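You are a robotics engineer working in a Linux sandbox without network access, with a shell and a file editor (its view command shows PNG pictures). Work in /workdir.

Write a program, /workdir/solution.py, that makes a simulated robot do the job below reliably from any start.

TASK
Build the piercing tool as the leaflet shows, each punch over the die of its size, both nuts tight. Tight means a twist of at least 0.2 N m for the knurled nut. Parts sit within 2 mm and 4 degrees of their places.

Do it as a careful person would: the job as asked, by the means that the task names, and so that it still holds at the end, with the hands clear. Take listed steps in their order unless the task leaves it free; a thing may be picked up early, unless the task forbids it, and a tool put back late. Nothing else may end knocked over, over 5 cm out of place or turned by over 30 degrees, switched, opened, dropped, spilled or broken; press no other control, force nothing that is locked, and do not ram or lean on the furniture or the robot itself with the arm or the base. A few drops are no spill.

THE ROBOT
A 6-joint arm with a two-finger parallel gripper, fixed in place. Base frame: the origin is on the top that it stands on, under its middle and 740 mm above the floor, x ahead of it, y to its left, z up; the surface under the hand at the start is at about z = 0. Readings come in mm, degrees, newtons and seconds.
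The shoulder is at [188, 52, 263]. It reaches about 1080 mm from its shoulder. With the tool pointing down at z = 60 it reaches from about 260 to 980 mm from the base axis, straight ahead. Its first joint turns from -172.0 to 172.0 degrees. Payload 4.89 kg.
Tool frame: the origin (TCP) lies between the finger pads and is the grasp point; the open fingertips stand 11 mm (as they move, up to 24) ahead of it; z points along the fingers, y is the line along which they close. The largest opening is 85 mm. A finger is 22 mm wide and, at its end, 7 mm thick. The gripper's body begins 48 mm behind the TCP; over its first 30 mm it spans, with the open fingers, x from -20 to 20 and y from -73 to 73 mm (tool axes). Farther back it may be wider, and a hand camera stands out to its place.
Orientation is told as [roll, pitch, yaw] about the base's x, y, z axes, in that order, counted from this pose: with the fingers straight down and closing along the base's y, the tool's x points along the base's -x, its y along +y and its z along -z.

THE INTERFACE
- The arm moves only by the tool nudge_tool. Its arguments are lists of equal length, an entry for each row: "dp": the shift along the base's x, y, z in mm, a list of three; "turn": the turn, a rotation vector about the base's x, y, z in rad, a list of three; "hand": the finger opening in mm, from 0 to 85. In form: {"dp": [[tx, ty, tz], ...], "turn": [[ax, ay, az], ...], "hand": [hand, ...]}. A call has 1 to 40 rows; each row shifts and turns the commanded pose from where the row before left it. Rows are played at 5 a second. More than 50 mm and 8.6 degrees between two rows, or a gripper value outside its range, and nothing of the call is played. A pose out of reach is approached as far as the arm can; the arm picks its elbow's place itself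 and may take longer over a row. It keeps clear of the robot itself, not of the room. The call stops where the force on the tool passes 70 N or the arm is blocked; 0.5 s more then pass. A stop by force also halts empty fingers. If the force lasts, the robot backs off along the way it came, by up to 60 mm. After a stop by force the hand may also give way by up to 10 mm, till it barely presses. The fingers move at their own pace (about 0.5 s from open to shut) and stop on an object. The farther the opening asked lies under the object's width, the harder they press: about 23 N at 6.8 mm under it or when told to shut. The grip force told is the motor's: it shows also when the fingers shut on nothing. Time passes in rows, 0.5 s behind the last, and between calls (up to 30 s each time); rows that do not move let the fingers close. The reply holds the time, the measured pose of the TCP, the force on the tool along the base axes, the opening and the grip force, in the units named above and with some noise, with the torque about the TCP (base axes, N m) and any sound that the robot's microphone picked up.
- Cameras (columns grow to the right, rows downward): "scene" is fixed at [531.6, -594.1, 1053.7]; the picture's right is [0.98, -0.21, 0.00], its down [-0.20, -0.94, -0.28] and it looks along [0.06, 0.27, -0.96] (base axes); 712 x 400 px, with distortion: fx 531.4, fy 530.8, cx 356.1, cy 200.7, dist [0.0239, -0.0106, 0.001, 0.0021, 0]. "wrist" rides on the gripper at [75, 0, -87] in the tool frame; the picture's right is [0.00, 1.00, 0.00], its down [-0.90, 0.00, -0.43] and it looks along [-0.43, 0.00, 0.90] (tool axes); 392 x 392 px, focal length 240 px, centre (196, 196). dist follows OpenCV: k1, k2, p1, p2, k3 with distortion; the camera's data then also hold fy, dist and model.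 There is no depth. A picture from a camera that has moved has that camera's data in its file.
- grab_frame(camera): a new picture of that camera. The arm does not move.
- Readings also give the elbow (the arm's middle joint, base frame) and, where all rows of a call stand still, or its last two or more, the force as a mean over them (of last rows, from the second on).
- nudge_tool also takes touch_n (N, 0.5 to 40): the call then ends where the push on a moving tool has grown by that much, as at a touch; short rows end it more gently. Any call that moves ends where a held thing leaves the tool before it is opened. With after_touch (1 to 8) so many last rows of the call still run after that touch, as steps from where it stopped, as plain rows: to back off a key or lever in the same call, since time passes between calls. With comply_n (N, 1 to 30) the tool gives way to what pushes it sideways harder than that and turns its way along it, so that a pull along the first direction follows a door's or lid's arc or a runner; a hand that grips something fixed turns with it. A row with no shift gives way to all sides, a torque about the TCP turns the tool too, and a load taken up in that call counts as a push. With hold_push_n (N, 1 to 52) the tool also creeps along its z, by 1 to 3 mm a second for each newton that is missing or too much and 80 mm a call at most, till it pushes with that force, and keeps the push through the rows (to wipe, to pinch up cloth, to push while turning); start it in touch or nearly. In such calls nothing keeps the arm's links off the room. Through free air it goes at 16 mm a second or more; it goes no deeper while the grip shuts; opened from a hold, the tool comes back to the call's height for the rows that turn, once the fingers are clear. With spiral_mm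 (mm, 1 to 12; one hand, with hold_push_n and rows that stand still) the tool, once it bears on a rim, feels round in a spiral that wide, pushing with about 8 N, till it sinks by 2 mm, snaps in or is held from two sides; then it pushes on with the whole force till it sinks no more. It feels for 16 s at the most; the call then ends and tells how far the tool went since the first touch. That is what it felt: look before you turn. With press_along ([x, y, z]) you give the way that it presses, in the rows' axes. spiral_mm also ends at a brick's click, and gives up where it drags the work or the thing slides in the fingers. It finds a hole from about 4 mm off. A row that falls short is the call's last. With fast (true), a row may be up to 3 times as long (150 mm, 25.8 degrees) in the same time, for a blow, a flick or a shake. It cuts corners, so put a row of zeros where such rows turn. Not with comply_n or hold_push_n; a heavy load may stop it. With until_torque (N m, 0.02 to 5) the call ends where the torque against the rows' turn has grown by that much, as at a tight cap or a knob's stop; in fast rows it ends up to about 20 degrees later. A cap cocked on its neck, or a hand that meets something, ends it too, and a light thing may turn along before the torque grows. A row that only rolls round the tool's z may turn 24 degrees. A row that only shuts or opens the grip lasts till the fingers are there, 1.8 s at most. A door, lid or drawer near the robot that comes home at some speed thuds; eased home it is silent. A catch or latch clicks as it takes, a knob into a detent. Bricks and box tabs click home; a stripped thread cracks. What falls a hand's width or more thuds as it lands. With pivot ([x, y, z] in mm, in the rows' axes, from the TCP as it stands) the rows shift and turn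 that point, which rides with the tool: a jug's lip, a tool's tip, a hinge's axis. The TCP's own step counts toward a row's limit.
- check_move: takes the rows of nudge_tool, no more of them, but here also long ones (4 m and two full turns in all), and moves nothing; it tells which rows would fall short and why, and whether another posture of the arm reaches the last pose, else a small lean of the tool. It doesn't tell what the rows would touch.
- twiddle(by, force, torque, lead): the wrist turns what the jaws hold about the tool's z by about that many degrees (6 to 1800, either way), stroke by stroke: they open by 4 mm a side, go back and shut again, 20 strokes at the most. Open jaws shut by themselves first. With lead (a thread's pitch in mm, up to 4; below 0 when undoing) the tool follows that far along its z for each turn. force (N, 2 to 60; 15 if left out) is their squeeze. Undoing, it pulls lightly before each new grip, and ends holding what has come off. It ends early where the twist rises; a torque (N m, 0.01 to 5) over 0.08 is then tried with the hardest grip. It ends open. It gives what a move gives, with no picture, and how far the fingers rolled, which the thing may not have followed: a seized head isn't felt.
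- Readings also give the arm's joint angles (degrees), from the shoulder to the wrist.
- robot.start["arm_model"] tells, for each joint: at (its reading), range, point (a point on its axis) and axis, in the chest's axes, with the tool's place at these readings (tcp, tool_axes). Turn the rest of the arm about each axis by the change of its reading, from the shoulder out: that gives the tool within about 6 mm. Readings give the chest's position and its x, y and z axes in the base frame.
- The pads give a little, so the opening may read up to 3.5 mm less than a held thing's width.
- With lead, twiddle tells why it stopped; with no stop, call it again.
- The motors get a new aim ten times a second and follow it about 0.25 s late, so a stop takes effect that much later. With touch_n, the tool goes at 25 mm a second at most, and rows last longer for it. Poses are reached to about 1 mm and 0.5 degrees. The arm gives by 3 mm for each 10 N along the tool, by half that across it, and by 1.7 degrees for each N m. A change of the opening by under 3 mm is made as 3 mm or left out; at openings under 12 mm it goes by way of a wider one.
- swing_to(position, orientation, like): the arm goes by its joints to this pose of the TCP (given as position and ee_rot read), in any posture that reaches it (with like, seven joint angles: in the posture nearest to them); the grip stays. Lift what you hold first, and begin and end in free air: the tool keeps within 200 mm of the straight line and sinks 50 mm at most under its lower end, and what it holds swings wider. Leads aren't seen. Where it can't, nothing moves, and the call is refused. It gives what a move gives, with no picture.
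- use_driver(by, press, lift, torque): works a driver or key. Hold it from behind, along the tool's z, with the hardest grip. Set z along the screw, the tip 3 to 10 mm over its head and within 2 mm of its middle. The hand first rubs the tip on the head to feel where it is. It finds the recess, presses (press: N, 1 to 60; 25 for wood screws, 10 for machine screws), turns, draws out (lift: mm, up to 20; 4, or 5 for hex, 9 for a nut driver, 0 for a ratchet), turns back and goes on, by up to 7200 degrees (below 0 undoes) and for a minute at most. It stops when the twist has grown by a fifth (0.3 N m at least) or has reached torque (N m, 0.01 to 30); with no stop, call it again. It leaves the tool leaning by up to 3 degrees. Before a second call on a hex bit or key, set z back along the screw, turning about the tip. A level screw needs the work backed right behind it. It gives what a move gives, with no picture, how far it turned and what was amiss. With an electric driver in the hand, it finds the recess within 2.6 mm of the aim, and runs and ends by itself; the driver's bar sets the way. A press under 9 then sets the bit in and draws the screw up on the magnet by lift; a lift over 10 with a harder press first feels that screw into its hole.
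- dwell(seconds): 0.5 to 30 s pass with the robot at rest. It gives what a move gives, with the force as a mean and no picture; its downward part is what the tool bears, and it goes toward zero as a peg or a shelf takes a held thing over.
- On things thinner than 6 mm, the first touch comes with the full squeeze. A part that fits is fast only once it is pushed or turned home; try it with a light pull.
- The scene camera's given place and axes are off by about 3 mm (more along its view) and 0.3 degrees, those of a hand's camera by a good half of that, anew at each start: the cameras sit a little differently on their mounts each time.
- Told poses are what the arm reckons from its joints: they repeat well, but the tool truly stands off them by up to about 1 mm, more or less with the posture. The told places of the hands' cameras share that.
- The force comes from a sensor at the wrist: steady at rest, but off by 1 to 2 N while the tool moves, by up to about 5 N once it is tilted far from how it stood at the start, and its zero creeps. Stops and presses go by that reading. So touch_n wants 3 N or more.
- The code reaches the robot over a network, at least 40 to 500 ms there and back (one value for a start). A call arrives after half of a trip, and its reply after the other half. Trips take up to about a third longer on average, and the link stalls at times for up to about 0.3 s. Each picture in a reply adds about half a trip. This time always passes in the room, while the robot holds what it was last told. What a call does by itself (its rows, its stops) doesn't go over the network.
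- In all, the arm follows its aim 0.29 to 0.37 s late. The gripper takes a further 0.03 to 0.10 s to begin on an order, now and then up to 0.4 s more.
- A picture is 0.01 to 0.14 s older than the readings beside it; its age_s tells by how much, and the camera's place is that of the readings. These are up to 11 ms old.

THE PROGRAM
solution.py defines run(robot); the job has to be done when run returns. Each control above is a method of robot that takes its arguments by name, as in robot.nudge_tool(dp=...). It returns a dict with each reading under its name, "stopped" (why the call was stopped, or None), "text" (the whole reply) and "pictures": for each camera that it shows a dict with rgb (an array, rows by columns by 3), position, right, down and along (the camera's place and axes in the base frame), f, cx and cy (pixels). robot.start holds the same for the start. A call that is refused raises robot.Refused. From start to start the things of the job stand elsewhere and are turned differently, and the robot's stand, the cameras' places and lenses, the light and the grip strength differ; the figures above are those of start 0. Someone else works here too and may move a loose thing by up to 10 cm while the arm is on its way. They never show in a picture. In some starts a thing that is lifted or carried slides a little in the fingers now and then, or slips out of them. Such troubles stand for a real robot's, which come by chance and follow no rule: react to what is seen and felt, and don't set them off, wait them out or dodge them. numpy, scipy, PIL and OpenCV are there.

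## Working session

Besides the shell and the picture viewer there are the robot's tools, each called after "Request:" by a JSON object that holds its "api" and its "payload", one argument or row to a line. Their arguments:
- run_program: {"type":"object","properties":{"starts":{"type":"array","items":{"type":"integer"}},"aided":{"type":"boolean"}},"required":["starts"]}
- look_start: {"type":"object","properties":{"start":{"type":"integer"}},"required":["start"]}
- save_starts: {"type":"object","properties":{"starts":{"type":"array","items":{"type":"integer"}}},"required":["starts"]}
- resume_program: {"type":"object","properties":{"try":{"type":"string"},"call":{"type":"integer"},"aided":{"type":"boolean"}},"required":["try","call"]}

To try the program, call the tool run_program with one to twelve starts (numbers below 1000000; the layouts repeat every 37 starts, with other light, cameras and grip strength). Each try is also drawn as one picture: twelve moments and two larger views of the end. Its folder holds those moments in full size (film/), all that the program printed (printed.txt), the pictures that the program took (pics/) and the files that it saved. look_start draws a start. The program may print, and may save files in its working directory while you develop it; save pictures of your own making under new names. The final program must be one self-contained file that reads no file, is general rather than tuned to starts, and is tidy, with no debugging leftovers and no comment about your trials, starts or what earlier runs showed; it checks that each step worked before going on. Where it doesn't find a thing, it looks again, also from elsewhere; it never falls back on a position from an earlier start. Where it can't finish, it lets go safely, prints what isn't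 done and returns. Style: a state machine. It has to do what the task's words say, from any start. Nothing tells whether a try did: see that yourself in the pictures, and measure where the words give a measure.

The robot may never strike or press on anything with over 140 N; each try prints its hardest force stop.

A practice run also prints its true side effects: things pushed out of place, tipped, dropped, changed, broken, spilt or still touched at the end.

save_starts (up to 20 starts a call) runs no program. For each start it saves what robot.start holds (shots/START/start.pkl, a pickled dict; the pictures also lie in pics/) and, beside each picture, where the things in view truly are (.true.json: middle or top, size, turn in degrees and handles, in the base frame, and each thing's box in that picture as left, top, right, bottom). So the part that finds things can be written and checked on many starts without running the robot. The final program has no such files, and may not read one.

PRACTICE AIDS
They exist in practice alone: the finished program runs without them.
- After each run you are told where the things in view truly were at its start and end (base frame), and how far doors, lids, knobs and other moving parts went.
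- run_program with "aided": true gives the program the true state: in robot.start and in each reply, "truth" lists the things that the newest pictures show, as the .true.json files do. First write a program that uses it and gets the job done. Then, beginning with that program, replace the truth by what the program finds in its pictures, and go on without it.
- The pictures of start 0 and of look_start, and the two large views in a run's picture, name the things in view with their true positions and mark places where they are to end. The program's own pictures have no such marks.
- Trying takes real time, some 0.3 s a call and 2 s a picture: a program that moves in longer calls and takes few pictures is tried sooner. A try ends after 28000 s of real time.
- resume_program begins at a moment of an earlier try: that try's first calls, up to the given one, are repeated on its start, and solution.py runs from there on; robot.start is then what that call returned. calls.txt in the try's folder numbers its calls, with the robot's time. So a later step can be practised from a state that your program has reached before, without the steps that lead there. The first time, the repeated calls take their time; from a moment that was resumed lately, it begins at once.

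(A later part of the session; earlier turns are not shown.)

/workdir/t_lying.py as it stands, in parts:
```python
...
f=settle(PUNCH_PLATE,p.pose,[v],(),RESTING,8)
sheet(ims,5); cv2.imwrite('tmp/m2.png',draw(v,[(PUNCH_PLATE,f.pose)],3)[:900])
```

Request:
{"api": "run_program", "payload": {
  "starts": [197,199,200,202,203,204,205,206,207,208,209,210]
}}

```text
start 197: the program ran to its end; ended at 1171 s after 409 calls; force stops 0; side effects: none; picture: runs/060_start197/film.png
truly, at the start (base frame, mm): guide pillar middle [240.0, -350.0, 48.0], turned 90.0 degrees; guide pillar middle [240.0, -305.0, 48.0], turned 90.0 degrees; small die bush middle [462.0, -474.0, 9.0], turned 110.0 degrees; medium die bush middle [377.0, -274.0, 9.0], turned 3.0 degrees; large die bush middle [316.0, -409.0, 9.0], turned 127.0 degrees; die plate middle [298.0, -830.0, 15.0], turned 90.0 degrees; stripper plate middle [446.0, -830.0, 15.0], turned 90.0 degrees; die spring middle [131.0, -237.0, 15.0], turned 77.0 degrees; die spring middle [373.0, -391.0, 15.0], turned 48.0 degrees; punch plate middle [150.0, -841.0, 19.0], turned 5.0 degrees; small punch middle [240.0, -215.0, 31.0], turned 90.0 degrees; medium punch middle [214.0, -56.0, 27.0], turned -100.0 degrees; large punch middle [493.0, -386.0, 27.0], turned -11.0 degrees; backing plate middle [463.0, -549.0, 5.0], turned 28.0 degrees; knurled nut middle [328.0, -235.0, 9.0], turned 135.0 degrees; knurled nut middle [160.0, -365.0, 9.0], turned -130.0 degrees
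truly, at the end (base frame, mm): guide pillar middle [330.0, -622.0, 48.0], turned 87.0 degrees; guide pillar middle [331.0, -478.0, 48.0], turned 91.0 degrees; die plate middle [330.0, -550.0, 27.0], turned 90.0 degrees; stripper plate middle [330.0, -550.0, 36.0], turned 90.0 degrees; punch plate middle [331.0, -550.0, 90.0], turned 90.0 degrees; backing plate middle [331.0, -550.0, 94.0], turned 90.0 degrees; knurled nut middle [331.0, -504.0, 108.0], turned 75.0 degrees; knurled nut middle [330.0, -596.0, 108.0], turned -132.0 degrees; tool bolster middle [330.0, -550.0, 11.0], turned 90.0 degrees; piercing tool leaflet middle [0.0, -524.0, 133.0], turned 97.0 degrees
tighten: the nut is not tight yet
tighten: the nut is not tight yet
tighten: the nut is not tight yet
The piercing tool is built and both nuts are tight.

start 199: the program ran to its end; ended at 906 s after 381 calls; force stops 0; side effects: none; picture: runs/060_start199/film.png
truly, at the start (base frame, mm): guide pillar middle [750.0, -190.0, 48.0], turned 0.0 degrees; guide pillar middle [795.0, -190.0, 48.0], turned 0.0 degrees; small die bush middle [953.0, -331.0, 9.0], turned -116.0 degrees; medium die bush middle [820.0, -120.0, 9.0], turned 5.0 degrees; large die bush middle [506.0, -359.0, 9.0], turned 68.0 degrees; die plate middle [270.0, -223.0, 15.0], turned -2.0 degrees; stripper plate middle [273.0, -399.0, 15.0], turned -2.0 degrees; die spring middle [927.0, -375.0, 15.0], turned -2.0 degrees; die spring middle [546.0, -192.0, 15.0], turned -35.0 degrees; punch plate middle [471.0, -121.0, 19.0], turned 3.0 degrees; small punch middle [885.0, -190.0, 31.0], turned 0.0 degrees; medium punch middle [686.0, -217.0, 27.0], turned 93.0 degrees; large punch middle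 [928.0, -96.0, 27.0], turned 142.0 degrees; backing plate middle [270.0, -322.0, 15.0], turned 0.0 degrees; knurled nut middle [1027.0, -307.0, 9.0], turned -107.0 degrees; knurled nut middle [716.0, -290.0, 9.0], turned -1.0 degrees
truly, at the end (base frame, mm): guide pillar middle [478.0, -280.0, 48.0], turned -32.0 degrees; guide pillar middle [622.0, -280.0, 48.0], turned -13.0 degrees; die plate middle [550.0, -280.0, 27.0], turned 0.0 degrees; stripper plate middle [550.0, -280.0, 36.0], turned 0.0 degrees; punch plate middle [550.0, -280.0, 90.0], turned 0.0 degrees; backing plate middle [550.0, -280.0, 94.0], turned 0.0 degrees; knurled nut middle [596.0, -280.0, 108.0], turned -165.0 degrees; knurled nut middle [504.0, -280.0, 108.0], turned -35.0 degrees; tool bolster middle [550.0, -280.0, 11.0], turned 0.0 degrees; piercing tool leaflet middle [507.0, 61.0, 133.0], turned 2.0 degrees
The piercing tool is built and both nuts are tight.

start 200: the program ran to its end; ended at 1032 s after 420 calls; force stops 0; side effects: none; picture: runs/060_start200/film.png
truly, at the start (base frame, mm): guide pillar middle [750.0, -240.0, 48.0], turned 0.0 degrees; guide pillar middle [795.0, -240.0, 48.0], turned 0.0 degrees; small die bush middle [702.0, -149.0, 9.0], turned -66.0 degrees; medium die bush middle [738.0, -461.0, 9.0], turned 87.0 degrees; large die bush middle [629.0, -136.0, 9.0], turned 161.0 degrees; die plate middle [269.0, -292.0, 15.0], turned -4.0 degrees; stripper plate middle [270.0, -446.0, 15.0], turned 0.0 degrees; die spring middle [776.0, -319.0, 15.0], turned 21.0 degrees; die spring middle [869.0, -172.0, 15.0], turned 68.0 degrees; punch plate middle [270.0, -224.0, 29.0], turned 0.0 degrees; small punch middle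 [885.0, -240.0, 31.0], turned 0.0 degrees; medium punch middle [811.0, -456.0, 27.0], turned 35.0 degrees; large punch middle [950.0, -315.0, 27.0], turned 118.0 degrees; backing plate middle [270.0, -372.0, 15.0], turned 0.0 degrees; knurled nut middle [1029.0, -387.0, 9.0], turned 176.0 degrees; knurled nut middle [596.0, -502.0, 9.0], turned -1.0 degrees
truly, at the end (base frame, mm): guide pillar middle [622.0, -330.0, 48.0], turned -13.0 degrees; guide pillar middle [478.0, -330.0, 48.0], turned -34.0 degrees; die plate middle [550.0, -330.0, 27.0], turned 0.0 degrees; stripper plate middle [550.0, -330.0, 36.0], turned 0.0 degrees; punch plate middle [550.0, -330.0, 90.0], turned 0.0 degrees; backing plate middle [550.0, -330.0, 94.0], turned 0.0 degrees; knurled nut middle [596.0, -331.0, 108.0], turned 113.0 degrees; knurled nut middle [504.0, -330.0, 108.0], turned -17.0 degrees; tool bolster middle [550.0, -330.0, 11.0], turned 0.0 degrees; piercing tool leaflet middle [635.0, 6.0, 133.0], turned -5.0 degrees
The piercing tool is built and both nuts are tight.

start 202: the program ran to its end; ended at 877 s after 378 calls; force stops 0; side effects: none; picture: runs/060_start202/film.png
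truly, at the start (base frame, mm): guide pillar middle [750.0, -240.0, 48.0], turned 0.0 degrees; guide pillar middle [795.0, -240.0, 48.0], turned 0.0 degrees; small die bush middle [628.0, -502.0, 9.0], turned -60.0 degrees; medium die bush middle [756.0, -479.0, 9.0], turned 165.0 degrees; large die bush middle [817.0, -173.0, 9.0], turned 123.0 degrees; die plate middle [272.0, -307.0, 15.0], turned -3.0 degrees; stripper plate middle [270.0, -446.0, 15.0], turned 0.0 degrees; die spring middle [736.0, -321.0, 15.0], turned 173.0 degrees; die spring middle [989.0, -136.0, 15.0], turned -69.0 degrees; punch plate middle [512.0, -230.0, 19.0], turned 3.0 degrees; small punch middle [885.0, -240.0, 31.0], turned 0.0 degrees; medium punch middle [798.0, -460.0, 27.0], turned 47.0 degrees; large punch middle [705.0, -472.0, 27.0], turned -170.0 degrees; backing plate middle [456.0, -463.0, 5.0], turned 165.0 degrees; knurled nut middle [866.0, -300.0, 9.0], turned -177.0 degrees; knurled nut middle [751.0, -131.0, 9.0], turned 93.0 degrees
truly, at the end (base frame, mm): guide pillar middle [478.0, -330.0, 48.0], turned -34.0 degrees; guide pillar middle [622.0, -330.0, 48.0], turned -12.0 degrees; die plate middle [550.0, -330.0, 27.0], turned 0.0 degrees; stripper plate middle [550.0, -330.0, 36.0], turned -1.0 degrees; punch plate middle [549.0, -330.0, 90.0], turned 0.0 degrees; backing plate middle [549.0, -330.0, 94.0], turned 180.0 degrees; knurled nut middle [503.0, -330.0, 108.0], turned 168.0 degrees; knurled nut middle [595.0, -330.0, 108.0], turned 29.0 degrees; tool bolster middle [550.0, -330.0, 11.0], turned 0.0 degrees; piercing tool leaflet middle [458.0, -23.0, 133.0], turned 17.0 degrees
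The piercing tool is built and both nuts are tight.

start 203: the program ran to its end; ended at 899 s after 389 calls; force stops 0; side effects: none; picture: runs/060_start203/film.png
truly, at the start (base frame, mm): guide pillar middle [650.0, -240.0, 48.0], turned 0.0 degrees; guide pillar middle [695.0, -240.0, 48.0], turned 0.0 degrees; small die bush middle [509.0, -484.0, 9.0], turned -122.0 degrees; medium die bush middle [787.0, -303.0, 9.0], turned 59.0 degrees; large die bush middle [702.0, -166.0, 9.0], turned -118.0 degrees; die plate middle [172.0, -285.0, 15.0], turned -2.0 degrees; stripper plate middle [170.0, -446.0, 15.0], turned 0.0 degrees; die spring middle [599.0, -309.0, 15.0], turned -153.0 degrees; die spring middle [824.0, -432.0, 15.0], turned -151.0 degrees; punch plate middle [436.0, -206.0, 19.0], turned 153.0 degrees; small punch middle [785.0, -240.0, 31.0], turned 0.0 degrees; medium punch middle [776.0, -474.0, 27.0], turned 107.0 degrees; large punch middle [611.0, -169.0, 27.0], turned -69.0 degrees; backing plate middle [170.0, -372.0, 15.0], turned 0.0 degrees; knurled nut middle [573.0, -490.0, 9.0], turned 117.0 degrees; knurled nut middle [592.0, -256.0, 9.0], turned -151.0 degrees
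truly, at the end (base frame, mm): guide pillar middle [378.0, -329.0, 48.0], turned -34.0 degrees; guide pillar middle [522.0, -330.0, 48.0], turned -12.0 degrees; die plate middle [450.0, -330.0, 27.0], turned 0.0 degrees; stripper plate middle [450.0, -330.0, 36.0], turned 0.0 degrees; punch plate middle [450.0, -330.0, 90.0], turned 0.0 degrees; backing plate middle [450.0, -330.0, 94.0], turned 0.0 degrees; knurled nut middle [404.0, -330.0, 108.0], turned 92.0 degrees; knurled nut middle [496.0, -330.0, 108.0], turned 151.0 degrees; tool bolster middle [450.0, -330.0, 11.0], turned 0.0 degrees; piercing tool leaflet middle [543.0, -28.0, 133.0], turned 0.0 degrees
The piercing tool is built and both nuts are tight.

start 204: the program ran to its end; ended at 899 s after 389 calls; force stops 0; side effects: none; picture: runs/060_start204/film.png
truly, at the start (base frame, mm): guide pillar middle [750.0, -240.0, 48.0], turned 0.0 degrees; guide pillar middle [795.0, -240.0, 48.0], turned 0.0 degrees; small die bush middle [894.0, -122.0, 9.0], turned -132.0 degrees; medium die bush middle [711.0, -313.0, 9.0], turned 111.0 degrees; large die bush middle [511.0, -411.0, 9.0], turned -172.0 degrees; die plate middle [270.0, -298.0, 15.0], turned 0.0 degrees; stripper plate middle [270.0, -446.0, 15.0], turned 0.0 degrees; die spring middle [447.0, -237.0, 15.0], turned -81.0 degrees; die spring middle [798.0, -302.0, 15.0], turned 16.0 degrees; punch plate middle [270.0, -224.0, 29.0], turned 0.0 degrees; small punch middle [885.0, -240.0, 31.0], turned 0.0 degrees; medium punch middle [647.0, -446.0, 27.0], turned 27.0 degrees; large punch middle [808.0, -142.0, 27.0], turned -68.0 degrees; backing plate middle [270.0, -372.0, 15.0], turned 0.0 degrees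; knurled nut middle [874.0, -487.0, 9.0], turned 87.0 degrees; knurled nut middle [878.0, -374.0, 9.0], turned 43.0 degrees
truly, at the end (base frame, mm): guide pillar middle [478.0, -330.0, 48.0], turned -34.0 degrees; guide pillar middle [622.0, -330.0, 48.0], turned -12.0 degrees; die plate middle [550.0, -330.0, 27.0], turned 0.0 degrees; stripper plate middle [550.0, -330.0, 36.0], turned 0.0 degrees; punch plate middle [550.0, -331.0, 90.0], turned 0.0 degrees; backing plate middle [550.0, -330.0, 94.0], turned 0.0 degrees; knurled nut middle [596.0, -331.0, 108.0], turned 40.0 degrees; knurled nut middle [504.0, -330.0, 108.0], turned 19.0 degrees; tool bolster middle [550.0, -330.0, 11.0], turned 0.0 degrees; piercing tool leaflet middle [553.0, -35.0, 133.0], turned 10.0 degrees
The piercing tool is built and both nuts are tight.

start 205: the program ran to its end; ended at 1106 s after 694 calls; force stops 0; side effects: none; picture: runs/060_start205/film.png
truly, at the start (base frame, mm): guide pillar middle [750.0, -240.0, 48.0], turned 0.0 degrees; guide pillar middle [795.0, -240.0, 48.0], turned 0.0 degrees; small die bush middle [586.0, -230.0, 9.0], turned 179.0 degrees; medium die bush middle [717.0, -406.0, 9.0], turned 45.0 degrees; large die bush middle [728.0, -325.0, 9.0], turned -178.0 degrees; die plate middle [270.0, -298.0, 15.0], turned 0.0 degrees; stripper plate middle [269.0, -443.0, 15.0], turned 1.0 degrees; die spring middle [929.0, -387.0, 15.0], turned -40.0 degrees; die spring middle [533.0, -207.0, 15.0], turned -65.0 degrees; punch plate middle [402.0, -234.0, 25.0], turned -179.0 degrees; small punch middle [885.0, -240.0, 31.0], turned 0.0 degrees; medium punch middle [733.0, -478.0, 27.0], turned 31.0 degrees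; large punch middle [857.0, -501.0, 27.0], turned 8.0 degrees; backing plate middle [270.0, -372.0, 15.0], turned 0.0 degrees; knurled nut middle [669.0, -426.0, 9.0], turned -171.0 degrees; knurled nut middle [950.0, -71.0, 9.0], turned 167.0 degrees
truly, at the end (base frame, mm): guide pillar middle [478.0, -330.0, 48.0], turned -32.0 degrees; guide pillar middle [622.0, -330.0, 48.0], turned -14.0 degrees; die plate middle [550.0, -330.0, 27.0], turned 0.0 degrees; stripper plate middle [550.0, -330.0, 36.0], turned 0.0 degrees; die spring middle [478.0, -330.0, 56.0], turned -79.0 degrees; punch plate middle [549.0, -330.0, 90.0], turned 0.0 degrees; backing plate middle [550.0, -329.0, 94.0], turned 0.0 degrees; knurled nut middle [503.0, -329.0, 109.0], turned 83.0 degrees; tool bolster middle [550.0, -330.0, 11.0], turned 0.0 degrees
aim: stopped in row 5: the held thing left the tool; the commanded pose is now the measured one
aim: stopped in row 6: the held thing left the tool; the commanded pose is now the measured one
aim: stopped in row 10: the held thing left the tool; the commanded pose is now the measured one
search: the knurled nut is not to be seen
search: the knurled nut is not to be seen
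search: the knurled nut is not to be seen
search: the knurled nut is not to be seen
search: the knurled nut is not to be seen
Not done: knurled nut, tightening the nuts

start 206: the program ran to its end; ended at 966 s after 422 calls; force stops 0; side effects: none; picture: runs/060_start206/film.png
truly, at the start (base frame, mm): guide pillar middle [750.0, -240.0, 48.0], turned 0.0 degrees; guide pillar middle [795.0, -240.0, 48.0], turned 0.0 degrees; small die bush middle [557.0, -225.0, 9.0], turned -36.0 degrees; medium die bush middle [671.0, -162.0, 9.0], turned 61.0 degrees; large die bush middle [751.0, -180.0, 9.0], turned 132.0 degrees; die plate middle [270.0, -298.0, 15.0], turned 0.0 degrees; stripper plate middle [270.0, -446.0, 15.0], turned 0.0 degrees; die spring middle [981.0, -387.0, 15.0], turned -34.0 degrees; die spring middle [850.0, -119.0, 15.0], turned 129.0 degrees; punch plate middle [347.0, -205.0, 28.0], turned -12.0 degrees; small punch middle [885.0, -240.0, 31.0], turned 0.0 degrees; medium punch middle [757.0, -406.0, 27.0], turned 165.0 degrees; large punch middle [627.0, -201.0, 27.0], turned 96.0 degrees; backing plate middle [556.0, -477.0, 5.0], turned -158.0 degrees; knurled nut middle [873.0, -434.0, 9.0], turned 7.0 degrees; knurled nut middle [722.0, -344.0, 9.0], turned -1.0 degrees
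truly, at the end (base frame, mm): guide pillar middle [622.0, -330.0, 48.0], turned -13.0 degrees; guide pillar middle [478.0, -330.0, 48.0], turned -34.0 degrees; die plate middle [550.0, -330.0, 27.0], turned 0.0 degrees; stripper plate middle [550.0, -330.0, 36.0], turned 0.0 degrees; punch plate middle [550.0, -330.0, 90.0], turned 0.0 degrees; backing plate middle [550.0, -330.0, 94.0], turned 180.0 degrees; knurled nut middle [504.0, -330.0, 108.0], turned -23.0 degrees; knurled nut middle [596.0, -330.0, 108.0], turned -36.0 degrees; tool bolster middle [550.0, -330.0, 11.0], turned 0.0 degrees; piercing tool leaflet middle [584.0, -2.0, 133.0], turned 8.0 degrees
pick: the fingers missed the small die bush
sight: the small die bush is not as it was
aim: stopped in row 5: the held thing left the tool; the commanded pose is now the measured one
sight: the knurled nut is not as it was
The piercing tool is built and both nuts are tight.

start 207: the program ran to its end; ended at 1790 s after 689 calls; force stops 0; side effects: none; picture: runs/060_start207/film.png
truly, at the start (base frame, mm): guide pillar middle [750.0, -190.0, 48.0], turned 0.0 degrees; guide pillar middle [795.0, -190.0, 48.0], turned 0.0 degrees; small die bush middle [776.0, -462.0, 9.0], turned 0.0 degrees; medium die bush middle [526.0, -154.0, 9.0], turned -78.0 degrees; large die bush middle [436.0, -478.0, 9.0], turned 83.0 degrees; die plate middle [270.0, -248.0, 15.0], turned 0.0 degrees; stripper plate middle [270.0, -396.0, 15.0], turned 0.0 degrees; die spring middle [629.0, -400.0, 15.0], turned 167.0 degrees; die spring middle [929.0, -360.0, 15.0], turned -77.0 degrees; punch plate middle [381.0, -163.0, 25.0], turned 1.0 degrees; small punch middle [885.0,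 -190.0, 31.0], turned 0.0 degrees; medium punch middle [860.0, -313.0, 27.0], turned -150.0 degrees; large punch middle [630.0, -166.0, 27.0], turned 37.0 degrees; backing plate middle [270.0, -322.0, 15.0], turned 0.0 degrees; knurled nut middle [1016.0, -185.0, 9.0], turned -171.0 degrees; knurled nut middle [925.0, -441.0, 9.0], turned 51.0 degrees
truly, at the end (base frame, mm): guide pillar middle [622.0, -281.0, 48.0], turned -11.0 degrees; guide pillar middle [478.0, -280.0, 48.0], turned -34.0 degrees; die plate middle [551.0, -280.0, 27.0], turned 0.0 degrees; stripper plate middle [550.0, -280.0, 36.0], turned 0.0 degrees; punch plate middle [550.0, -281.0, 90.0], turned 0.0 degrees; backing plate middle [550.0, -281.0, 94.0], turned 0.0 degrees; knurled nut middle [596.0, -281.0, 108.0], turned 118.0 degrees; knurled nut middle [504.0, -280.0, 108.0], turned 27.0 degrees; tool bolster middle [550.0, -280.0, 11.0], turned 0.0 degrees; piercing tool leaflet middle [509.0, 54.0, 133.0], turned 9.0 degrees
tighten: the nut is not tight yet
tighten: the nut is not tight yet
tighten: the nut is not tight yet
tighten: the nut is not tight yet
tighten: the nut is not tight yet
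Not done: lining up the upper plates

start 208: the program ran to its end; ended at 1302 s after 436 calls; force stops 0; side effects: none; picture: runs/060_start208/film.png
truly, at the start (base frame, mm): guide pillar middle [750.0, -240.0, 48.0], turned 0.0 degrees; guide pillar middle [795.0, -240.0, 48.0], turned 0.0 degrees; small die bush middle [588.0, -411.0, 9.0], turned 117.0 degrees; medium die bush middle [934.0, -515.0, 9.0], turned -81.0 degrees; large die bush middle [489.0, -457.0, 9.0], turned -51.0 degrees; die plate middle [270.0, -298.0, 15.0], turned 0.0 degrees; stripper plate middle [270.0, -446.0, 15.0], turned 0.0 degrees; die spring middle [842.0, -311.0, 15.0], turned 115.0 degrees; die spring middle [723.0, -384.0, 15.0], turned -140.0 degrees; punch plate middle [343.0, -222.0, 28.0], turned 9.0 degrees; small punch middle [885.0, -240.0, 31.0], turned 0.0 degrees; medium punch middle [702.0, -438.0, 27.0], turned -159.0 degrees; large punch middle [693.0, -208.0, 27.0], turned -93.0 degrees; backing plate middle [270.0, -372.0, 15.0], turned 0.0 degrees; knurled nut middle [566.0, -466.0, 9.0], turned 148.0 degrees; knurled nut middle [656.0, -451.0, 9.0], turned 89.0 degrees
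truly, at the end (base frame, mm): guide pillar middle [622.0, -330.0, 48.0], turned -12.0 degrees; guide pillar middle [478.0, -330.0, 48.0], turned -34.0 degrees; die plate middle [550.0, -330.0, 27.0], turned 0.0 degrees; stripper plate middle [550.0, -330.0, 36.0], turned -1.0 degrees; punch plate middle [550.0, -331.0, 90.0], turned 0.0 degrees; backing plate middle [550.0, -330.0, 94.0], turned 0.0 degrees; knurled nut middle [596.0, -331.0, 108.0], turned 87.0 degrees; knurled nut middle [504.0, -331.0, 108.0], turned 87.0 degrees; tool bolster middle [550.0, -330.0, 11.0], turned 0.0 degrees; piercing tool leaflet middle [522.0, -36.0, 133.0], turned 4.0 degrees
tighten: the nut is not tight yet
tighten: the nut is not tight yet
tighten: the nut is not tight yet
tighten: the nut is not tight yet
The piercing tool is built and both nuts are tight.

start 209: the program ran to its end; ended at 1048 s after 422 calls; force stops 0; side effects: none; picture: runs/060_start209/film.png
truly, at the start (base frame, mm): guide pillar middle [750.0, -140.0, 48.0], turned 0.0 degrees; guide pillar middle [795.0, -140.0, 48.0], turned 0.0 degrees; small die bush middle [798.0, -417.0, 9.0], turned -45.0 degrees; medium die bush middle [1056.0, -238.0, 9.0], turned -50.0 degrees; large die bush middle [656.0, -60.0, 9.0], turned -14.0 degrees; die plate middle [270.0, -227.0, 15.0], turned -2.0 degrees; stripper plate middle [270.0, -346.0, 15.0], turned 0.0 degrees; die spring middle [567.0, -386.0, 15.0], turned 7.0 degrees; die spring middle [963.0, -281.0, 15.0], turned 15.0 degrees; punch plate middle [385.0, -99.0, 25.0], turned -157.0 degrees; small punch middle [885.0, -140.0, 31.0], turned 0.0 degrees; medium punch middle [724.0, -224.0, 27.0], turned -4.0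 degrees; large punch middle [617.0, -64.0, 27.0], turned -75.0 degrees; backing plate middle [449.0, -360.0, 5.0], turned 143.0 degrees; knurled nut middle [645.0, -363.0, 9.0], turned 63.0 degrees; knurled nut middle [779.0, -339.0, 9.0], turned 83.0 degrees
truly, at the end (base frame, mm): guide pillar middle [478.0, -230.0, 48.0], turned -34.0 degrees; guide pillar middle [622.0, -231.0, 48.0], turned -13.0 degrees; die plate middle [550.0, -230.0, 27.0], turned 0.0 degrees; stripper plate middle [550.0, -230.0, 36.0], turned -1.0 degrees; punch plate middle [550.0, -230.0, 90.0], turned 0.0 degrees; backing plate middle [550.0, -230.0, 94.0], turned 180.0 degrees; knurled nut middle [504.0, -230.0, 108.0], turned 43.0 degrees; knurled nut middle [596.0, -230.0, 108.0], turned 44.0 degrees; tool bolster middle [550.0, -230.0, 11.0], turned 0.0 degrees; piercing tool leaflet middle [482.0, 93.0, 133.0], turned -3.0 degrees
pick: the fingers missed the small die bush
sight: the small die bush is not as it was
sight: the backing plate is not as it was
tighten: the nut is not tight yet
The piercing tool is built and both nuts are tight.

start 210: the program ran to its end; ended at 1051 s after 416 calls; force stops 0; side effects: none; picture: runs/060_start210/film.png
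truly, at the start (base frame, mm): guide pillar middle [750.0, -240.0, 48.0], turned 0.0 degrees; guide pillar middle [795.0, -240.0, 48.0], turned 0.0 degrees; small die bush middle [688.0, -220.0, 9.0], turned 114.0 degrees; medium die bush middle [836.0, -489.0, 9.0], turned -1.0 degrees; large die bush middle [784.0, -393.0, 9.0], turned 4.0 degrees; die plate middle [269.0, -283.0, 15.0], turned 0.0 degrees; stripper plate middle [270.0, -446.0, 15.0], turned 0.0 degrees; die spring middle [1007.0, -307.0, 15.0], turned -152.0 degrees; die spring middle [709.0, -425.0, 15.0], turned -93.0 degrees; punch plate middle [281.0, -177.0, 26.0], turned 1.0 degrees; small punch middle [885.0, -240.0, 31.0], turned 0.0 degrees; medium punch middle [814.0, -140.0, 27.0], turned -102.0 degrees; large punch middle [847.0, -336.0, 27.0], turned -131.0 degrees; backing plate middle [519.0, -205.0, 5.0], turned 174.0 degrees; knurled nut middle [784.0, -101.0, 9.0], turned 96.0 degrees; knurled nut middle [715.0, -297.0, 9.0], turned -85.0 degrees
truly, at the end (base frame, mm): guide pillar middle [478.0, -330.0, 48.0], turned -34.0 degrees; guide pillar middle [622.0, -331.0, 48.0], turned -12.0 degrees; die plate middle [550.0, -330.0, 27.0], turned 0.0 degrees; stripper plate middle [550.0, -330.0, 36.0], turned 0.0 degrees; punch plate middle [550.0, -331.0, 90.0], turned 0.0 degrees; backing plate middle [550.0, -331.0, 94.0], turned -180.0 degrees; knurled nut middle [504.0, -331.0, 108.0], turned 45.0 degrees; knurled nut middle [596.0, -331.0, 108.0], turned -107.0 degrees; tool bolster middle [550.0, -330.0, 11.0], turned 0.0 degrees; piercing tool leaflet middle [519.0, 9.0, 133.0], turned 3.0 degrees
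aim: stopped in row 1: the held thing left the tool; the commanded pose is now the measured one
aim: stopped in row 5: the held thing left the tool; the commanded pose is now the measured one
The piercing tool is built and both nuts are tight.
```

```bash
cd /workdir && sed -n 2000,2083p solution.py; timeout 100 ./py t_sq.py runs/060_start207 runs/060_start205 2>&1 | tail -20; grep -n "left the tool" runs/060_start205/calls.txt | head; ls runs/060_start205 runs/060_start205/film; ls runs/060_start205/pics | wc -l
```

```text
        nut = self.slack_nuts[-1]
        twist = self.screw(nut, 720, TWISTS[min(self.setbacks, len(TWISTS) - 1)])
        if twist < TWISTS[-1] or nut.pose[2, 3] - self.bolster.pose[2, 3] > NUT_HOME + 3:
            raise Setback("the nut is not tight yet")
        self.slack_nuts.pop()
        return self.begin(self.tighten if self.slack_nuts else self.square)

    def square(self):
        """Tightening twists the upper plates on the pillars; move them back till they are seen to be in line."""
        arm, bench = self.arm, self.bench
        plate, backing = (thing for thing in bench.built if thing.shape in (PUNCH_PLATE, BACKING))
        view = self.look_at(plate.middle, 210 + 10 * (self.setbacks % 4))
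        if not view:
            raise Setback("there is no clear way to look at the tool")
        for thing in (self.bolster, plate, backing):
            thing.pose = fit(thing.shape, thing.pose, [view], LEVEL, bench.solids(thing))
        true, ends = self.bolster.pose @ shift(z=PLATE_Z), np.outer(PILLAR_X, (1, 0, 0))
        *ends_off, backing_off = apply(inverse(true), [*apply(plate.pose, ends), backing.middle]) - [*ends, (0, 0, 0)]
        if np.abs([*ends_off, 0.8 * backing_off])[:, :2].max() < np.interp(self.setbacks, (2, 8), IN_LINE):
            return self.begin(self.tidy)
        if self.setbacks:
            self.allowance = np.clip(self.allowance - 0.3 * (sum(ends_off) + backing_off)[1], -2.5, 2.5)
        grips = spun(shift(y=self.allowance), (0, 180)) @ grip_frame(PUNCH_PLATE.width, PUNCH_PLATE.holds[0])
        arm.hand = PUNCH_PLATE.width + WIDE
        grip = grips[self.hover_over(plate.pose @ grips, bench.built[-1].ceiling)]
        arm.go(straight(arm.pose, plate.pose @ grip), touch_n=6)
        arm.set_hand(PUNCH_PLATE.width - 12, rest=4)
        for _ in range(2):
            arm.follow(straight(arm.pose, moved(true @ grip, (arm.pose - true @ grip)[2, 3] * UP)), rest=3)
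        arm.set_hand(PUNCH_PLATE.width + WIDE)
        self.withdraw(bench.built[-1].ceiling)
        plate.pose, backing.pose = true, true @ inverse(plate.pose) @ backing.pose
        self.setbacks += 1
        return self.square

    # Ending, well or not

    def recover(self):
        """Get the hand clear of the work, and take up the step again."""
        arm = self.arm
        arm.play([], rest=3)
        if not self.held:
            self.withdraw(max((thing.ceiling + 15 for thing in self.bench.loose + self.bench.built
                               if np.linalg.norm((thing.middle - arm.pose[:3, 3])[:2]) < 60), default=0))
            return self.resume
        if self.gripping(self.held.shape):
            self.lift_free()
            return self.aim
        self.resume, self.place = self.check if self.over_seat() else self.search, self.seat_pose
        self.let_go()
        return self.resume

    def leaflet_aside(self):
        return self.leaflet_home is not None and apart(self.leaflet.pose, self.leaflet_home) > 10

    def tidy(self):
        if not self.leaflet_aside():
            return self.finish
        self.slide_leaflet(self.leaflet_home)
        return self.tidy

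    def finish(self):
        self.withdraw(HIGH)
        print("The piercing tool is built and both nuts are tight.")

    def give_up(self):
        """Put down what is in the hand, get clear and say what is left to do."""
        left = [seat.shape.name for seat in SEATS[max(len(self.bench.built) - 1, 0):]]
        left += ["tightening the nuts"] if left or self.slack_nuts else []
        left += ["lining up the upper plates"] if self.resume == self.square else []
        try:
            if self.held and self.gripping(self.held.shape):
                self.lift_free()
                self.stage()
            self.tidy()
            self.withdraw(HIGH)
        except Exception as trouble:
            print(f"give_up: {trouble}")
        left += ["putting the leaflet back"] if self.leaflet_aside() else []
        print("Not done:", ", ".join(left) or "the last checks")


def run(robot):
    Job(robot).run()
runs/060_start207 5 bolster err [-0.44  0.46  0.05] mount [-0.82 -0.73  0.24]
   704 bolster [0.35 0.19] -0.31 (0.88) | punch p [-1.28  0.07] -0.08 (0.71) | backing [-1.05  0.02] -0.14 (0.72)
runs/060_start205 5 bolster err [-0.58  0.59 -0.04] mount [ 0.38 -0.94 -0.83]
runs/060_start205:
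calls.txt
film
film.png
pics
printed.txt
solution.py

runs/060_start205/film:
00_0s.png
01_32s.png
02_81s.png
03_119s.png
04_171s.png
05_243s.png
06_306s.png
07_431s.png
08_673s.png
09_839s.png
10_989s.png
11_1106s.png
352
```

View /workdir/runs/060_start205/film.png

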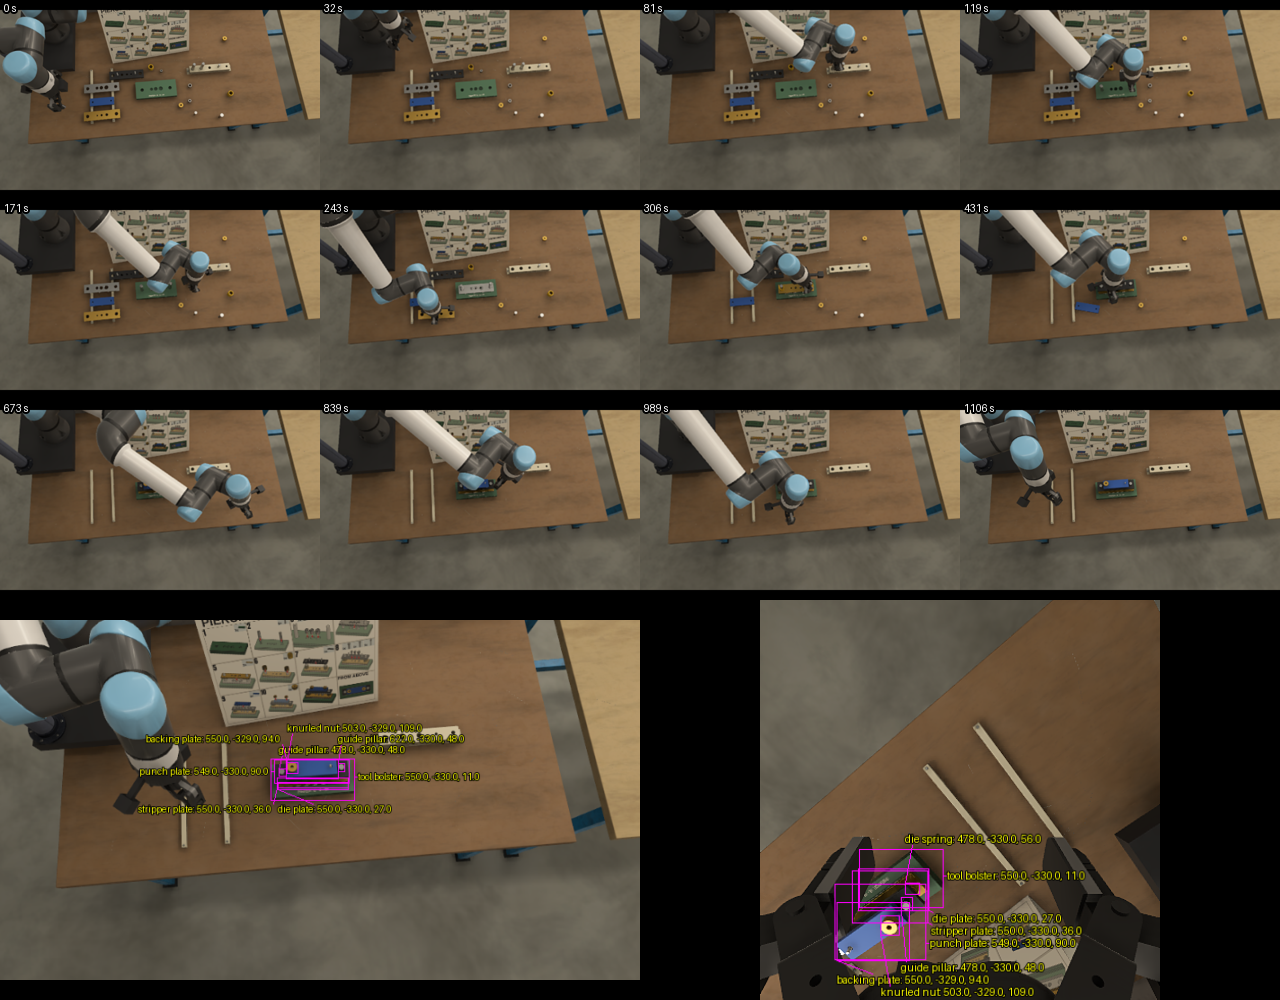

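```bash
cd /workdir && head -c 600 runs/060_start205/calls.txt; echo; awk '{print}' runs/060_start205/calls.txt | cut -c1-110 | sed -n 335,400p; ls runs/060_start205/pics | sed -n 150,200p | tr '\n' ' '; grep -n "def search" -A75 solution.py | head -150
```

```text
1 1.1 s nudge_tool
2 1.1 s grab_frame
3 2.0 s check_move
4 5.1 s nudge_tool
5 5.2 s grab_frame
6 5.7 s check_move
7 7.8 s nudge_tool
8 7.9 s grab_frame
9 10.9 s check_move
10 13.6 s nudge_tool
11 13.7 s grab_frame
12 13.9 s check_move
13 16.8 s nudge_tool
14 16.9 s grab_frame
15 17.2 s check_move
16 20.1 s nudge_tool
17 20.2 s grab_frame
18 20.5 s check_move
19 23.4 s nudge_tool
20 23.5 s grab_frame
21 23.8 s check_move
22 26.6 s nudge_tool
23 26.7 s grab_frame
24 27.4 s check_move
25 27.5 s check_move
26 27.7 s check_move
27 28.3 s check_move
28 28.9 s check_move
29 29.5 s check_move
30 29.7 
335 465.4 s check_move
336 467.9 s nudge_tool
337 468.2 s grab_frame
338 470.1 s nudge_tool
339 471.6 s nudge_tool
340 473.9 s nudge_tool
341 475.4 s nudge_tool
342 476.3 s nudge_tool
343 477.5 s nudge_tool
344 477.6 s grab_frame
345 478.1 s check_move
346 479.2 s nudge_tool
347 479.3 s grab_frame
348 482.1 s nudge_tool
349 546.6 s twiddle
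350 607.2 s twiddle
351 608.1 s nudge_tool
352 608.5 s check_move
353 612.3 s nudge_tool
354 612.5 s grab_frame
355 615.8 s nudge_tool
356 617.4 s nudge_tool
357 618.3 s nudge_tool
358 618.5 s check_move
359 620.9 s nudge_tool
360 622.2 s nudge_tool
361 623.7 s nudge_tool
362 624.6 s nudge_tool
363 625.7 s nudge_tool
364 625.9 s check_move
365 627.3 s nudge_tool
366 627.6 s grab_frame
367 628.5 s check_move
368 629.7 s nudge_tool
369 629.8 s grab_frame
370 630.3 s check_move
371 631.8 s nudge_tool
372 631.9 s grab_frame
373 632.5 s check_move
374 633.9 s nudge_tool
375 634.0 s grab_frame
376 635.1 s check_move
377 636.6 s nudge_tool
378 636.7 s grab_frame
379 637.8 s check_move
380 639.0 s nudge_tool
381 639.1 s grab_frame
382 639.6 s check_move
383 641.5 s nudge_tool
384 641.6 s grab_frame
385 642.6 s check_move
386 645.1 s nudge_tool
387 645.2 s grab_frame
388 645.7 s check_move
389 647.5 s nudge_tool
390 647.6 s grab_frame
391 648.1 s check_move
392 650.9 s nudge_tool
393 651.1 s grab_frame
394 651.5 s check_move
395 653.4 s nudge_tool
396 653.5 s grab_frame
397 654.5 s check_move
398 658.2 s nudge_tool
399 658.3 s grab_frame
400 658.8 s check_move
388_wrist.png 397_wrist.json 397_wrist.png 409_wrist.json 409_wrist.png 412_wrist.json 412_wrist.png 415_wrist.json 415_wrist.png 418_wrist.json 418_wrist.png 421_wrist.json 421_wrist.png 424_wrist.json 424_wrist.png 428_wrist.json 428_wrist.png 431_wrist.json 431_wrist.png 434_wrist.json 434_wrist.png 437_wrist.json 437_wrist.png 440_wrist.json 440_wrist.png 443_wrist.json 443_wrist.png 446_wrist.json 446_wrist.png 449_wrist.json 449_wrist.png 452_wrist.json 452_wrist.png 455_wrist.json 455_wrist.png 459_wrist.json 459_wrist.png 462_wrist.json 462_wrist.png 465_wrist.json 465_wrist.png 468_wrist.json 468_wrist.png 474_wrist.json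 474_wrist.png 477_wrist.json 477_wrist.png 483_wrist.json 483_wrist.png 486_wrist.json 486_wrist.png 1817:    def search(self):
1818-        """Look for the part where it was last seen, round that spot and then all over the bench."""
1819-        bench, shape = self.bench, self.seat.shape
1820-        if not self.spots:
1821-            centre = self.last_seen.get(shape, self.bolster.middle) * (1, 1, 0)
1822-            sweep = sorted(apply(self.bolster.pose, SWEEP), key=lambda spot: np.linalg.norm(spot - centre))
1823-            self.spots = [*centre + AROUND, *sweep]
1824-        spot = self.spots.pop(0)
1825-        roll = (67 * self.setbacks + 40 * len(self.spots)) % 280 - 140 if self.setbacks > 3 else None
1826-        view = self.look_at(spot, 270, 110, roll)
1827-        if view:
1828-            bench.update([view], spot, 140, astray=True)
1829-        found = len(bench.candidates(shape))
1830-        if found >= bench.wanted(shape) or found and len(self.spots) <= len(SWEEP):
1831-            return self.approach
1832-        if view and self.sitting(self.seat_pose, view):
1833-            self.resume, self.place = self.check, self.seat_pose
1834-            return self.check
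1835-        if not self.spots:
1836-            self.setbacks, bench.mistaken = self.setbacks + 4, []
1837-            raise Setback(f"the {shape.name} is not to be seen")
1838-        return self.search
1839-
1840-    def make_way(self):
1841-        """Slide the leaflet aside if that is what keeps the arm from the part."""
1842-        others = self.bench.solids(self.leaflet, self.part)
1843-        tools = [grip.tool for grip in grips(self.part, self.seat_pose, others, self.arm.roll)[:5]]
1844-        places = [place for place in leaflet_places(self.leaflet, self.bolster, others + self.part.solids)
1845-                  if tools and gaps(tools, OPEN, placed(LEAFLET.solids, place))[:, 0].max() > 15]
1846-        if not places or places[0] is self.leaflet.pose:
1847-            return self.drag
1848-        if self.leaflet_home is None:
1849-            self.leaflet_home = self.leaflet.pose
1850-        self.slide_leaflet(places[0])
1851-        return self.approach
1852-
1853-    def drag(self):
1854-        """Slide a part that leaves no room for a proper grip into the open."""
1855-        arm, part, obstacles = self.arm, self.part, self.bench.solids(self.part)
1856-        self.give_over(part)
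1857-        for pinch in (True, False) if can_pinch(part) else (False,):
1858-            opening = part.shape.height + WIDE if pinch else max(part.shape.width - 30, 0)
1859-            options = [(tool, step) for step in escapes(part, pinch, obstacles, self.bolster.middle)[:8]
1860-                       for tool in drags(part, pinch, opening, step, obstacles, arm.roll)[:3]]
1861-            if options:
1862-                break
1863-        arm.hand = opening
1864-        tool, step = options[self.hover_over([tool for tool, _ in options], part.ceiling)]
1865-        self.last_seen[part.shape] = part.middle + step
1866-        arm.go(straight(arm.pose, moved(tool, 7 * UP)), touch_n=6)
1867-        touched = arm.play([-1.2 * UP] * (5 if pinch else 12), touch_n=4)
1868-        if pinch:
1869-            arm.set_hand(part.shape.height - 12, rest=4)
1870-            arm.play([step / 10] * 10, rest=1, touch_n=10)
1871-            arm.set_hand(opening)
1872-        elif touched:
1873-            arm.play([step / 30] * 30, rest=2, hold_push_n=18)
1874-        self.lift(DRAW)
1875-        self.setbacks += 1
1876-        return self.search
1877-
1878-    def pick(self):
1879-        arm, grip, shape = self.arm, self.grip, self.part.shape
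1880-        near = moved(grip.tool, DRAW * UP)
1881-        self.tried.append(grip.tool)
1882-        arm.go([*straight(arm.pose, near), *straight(near, grip.tool)], touch_n=6)
1883-        arm.set_hand(shape.width - 12, rest=4)
1884-        if not self.gripping(shape):
1885-            arm.set_hand(max(arm.opening + NARROW, grip.opening))
1886-            self.bench.mistaken.append(self.part.middle)
1887-            raise Setback(f"the fingers missed the {shape.name}")
1888-        off = apply(inverse(grip.tool), arm.pose[:3, 3]) * (1, 0, 1)
1889-        self.held, self.misses, self.spots = Thing(shape, moved(grip.held, -off), self.part.score), 0, []
1890-        self.bench.loose.remove(self.part)
1891-        self.tried.pop()
1892-        self.lift(DRAW)
```

```bash
cd /workdir && cat > t_m.py <<'E'
import sys,cv2,numpy as np,glob,os
d=sys.argv[1]; a,b=int(sys.argv[2]),int(sys.argv[3])
fs=[f for f in sorted(glob.glob(d+'/pics/*.png')) if a<=int(os.path.basename(f)[:3])<=b]
ims=[]
for f in fs[:20]:
    im=cv2.imread(f); im=cv2.resize(im,(392,392)) if im.shape[1]!=392 else im
    cv2.putText(im,os.path.basename(f),(5,18),0,0.6,(0,255,255),2); ims.append(im)
while len(ims)%5: ims.append(np.zeros((392,392,3),np.uint8))
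cv2.imwrite('tmp/m2.png',np.vstack([np.hstack(ims[i:i+5]) for i in range(0,len(ims),5)]))
print([os.path.basename(f) for f in fs])
E
./py t_m.py runs/060_start205 350 412; grep -n "^SWEEP\|^AROUND" -A2 solution.py
```

```text
['351_wrist.png', '354_wrist.png', '360_wrist.png', '368_wrist.png', '371_wrist.png', '377_wrist.png', '384_wrist.png', '388_wrist.png', '397_wrist.png', '409_wrist.png', '412_wrist.png']
1512:SWEEP = [(x, y, 10) for k, x in enumerate((-300, -110, 80, 270, 450)) for y in (-150, 30, 190)[::1 if k % 2 else -1]]
1513-STAGE = [(x, y, 0) for x in range(-200, 340, 20) for y in range(-150, 170, 20)]
1514:AROUND = [(0, 0, 10), (80, 0, 10), (0, 80, 10), (-80, 0, 10), (0, -80, 10)]
1515-PECKS = [[(0, 0), (1, 0), (-1, 0), (0, 1), (0, -1)],
1516-         [(0, 0), (1, 1), (-1, -1), (-1, 1), (1, -1)],
```

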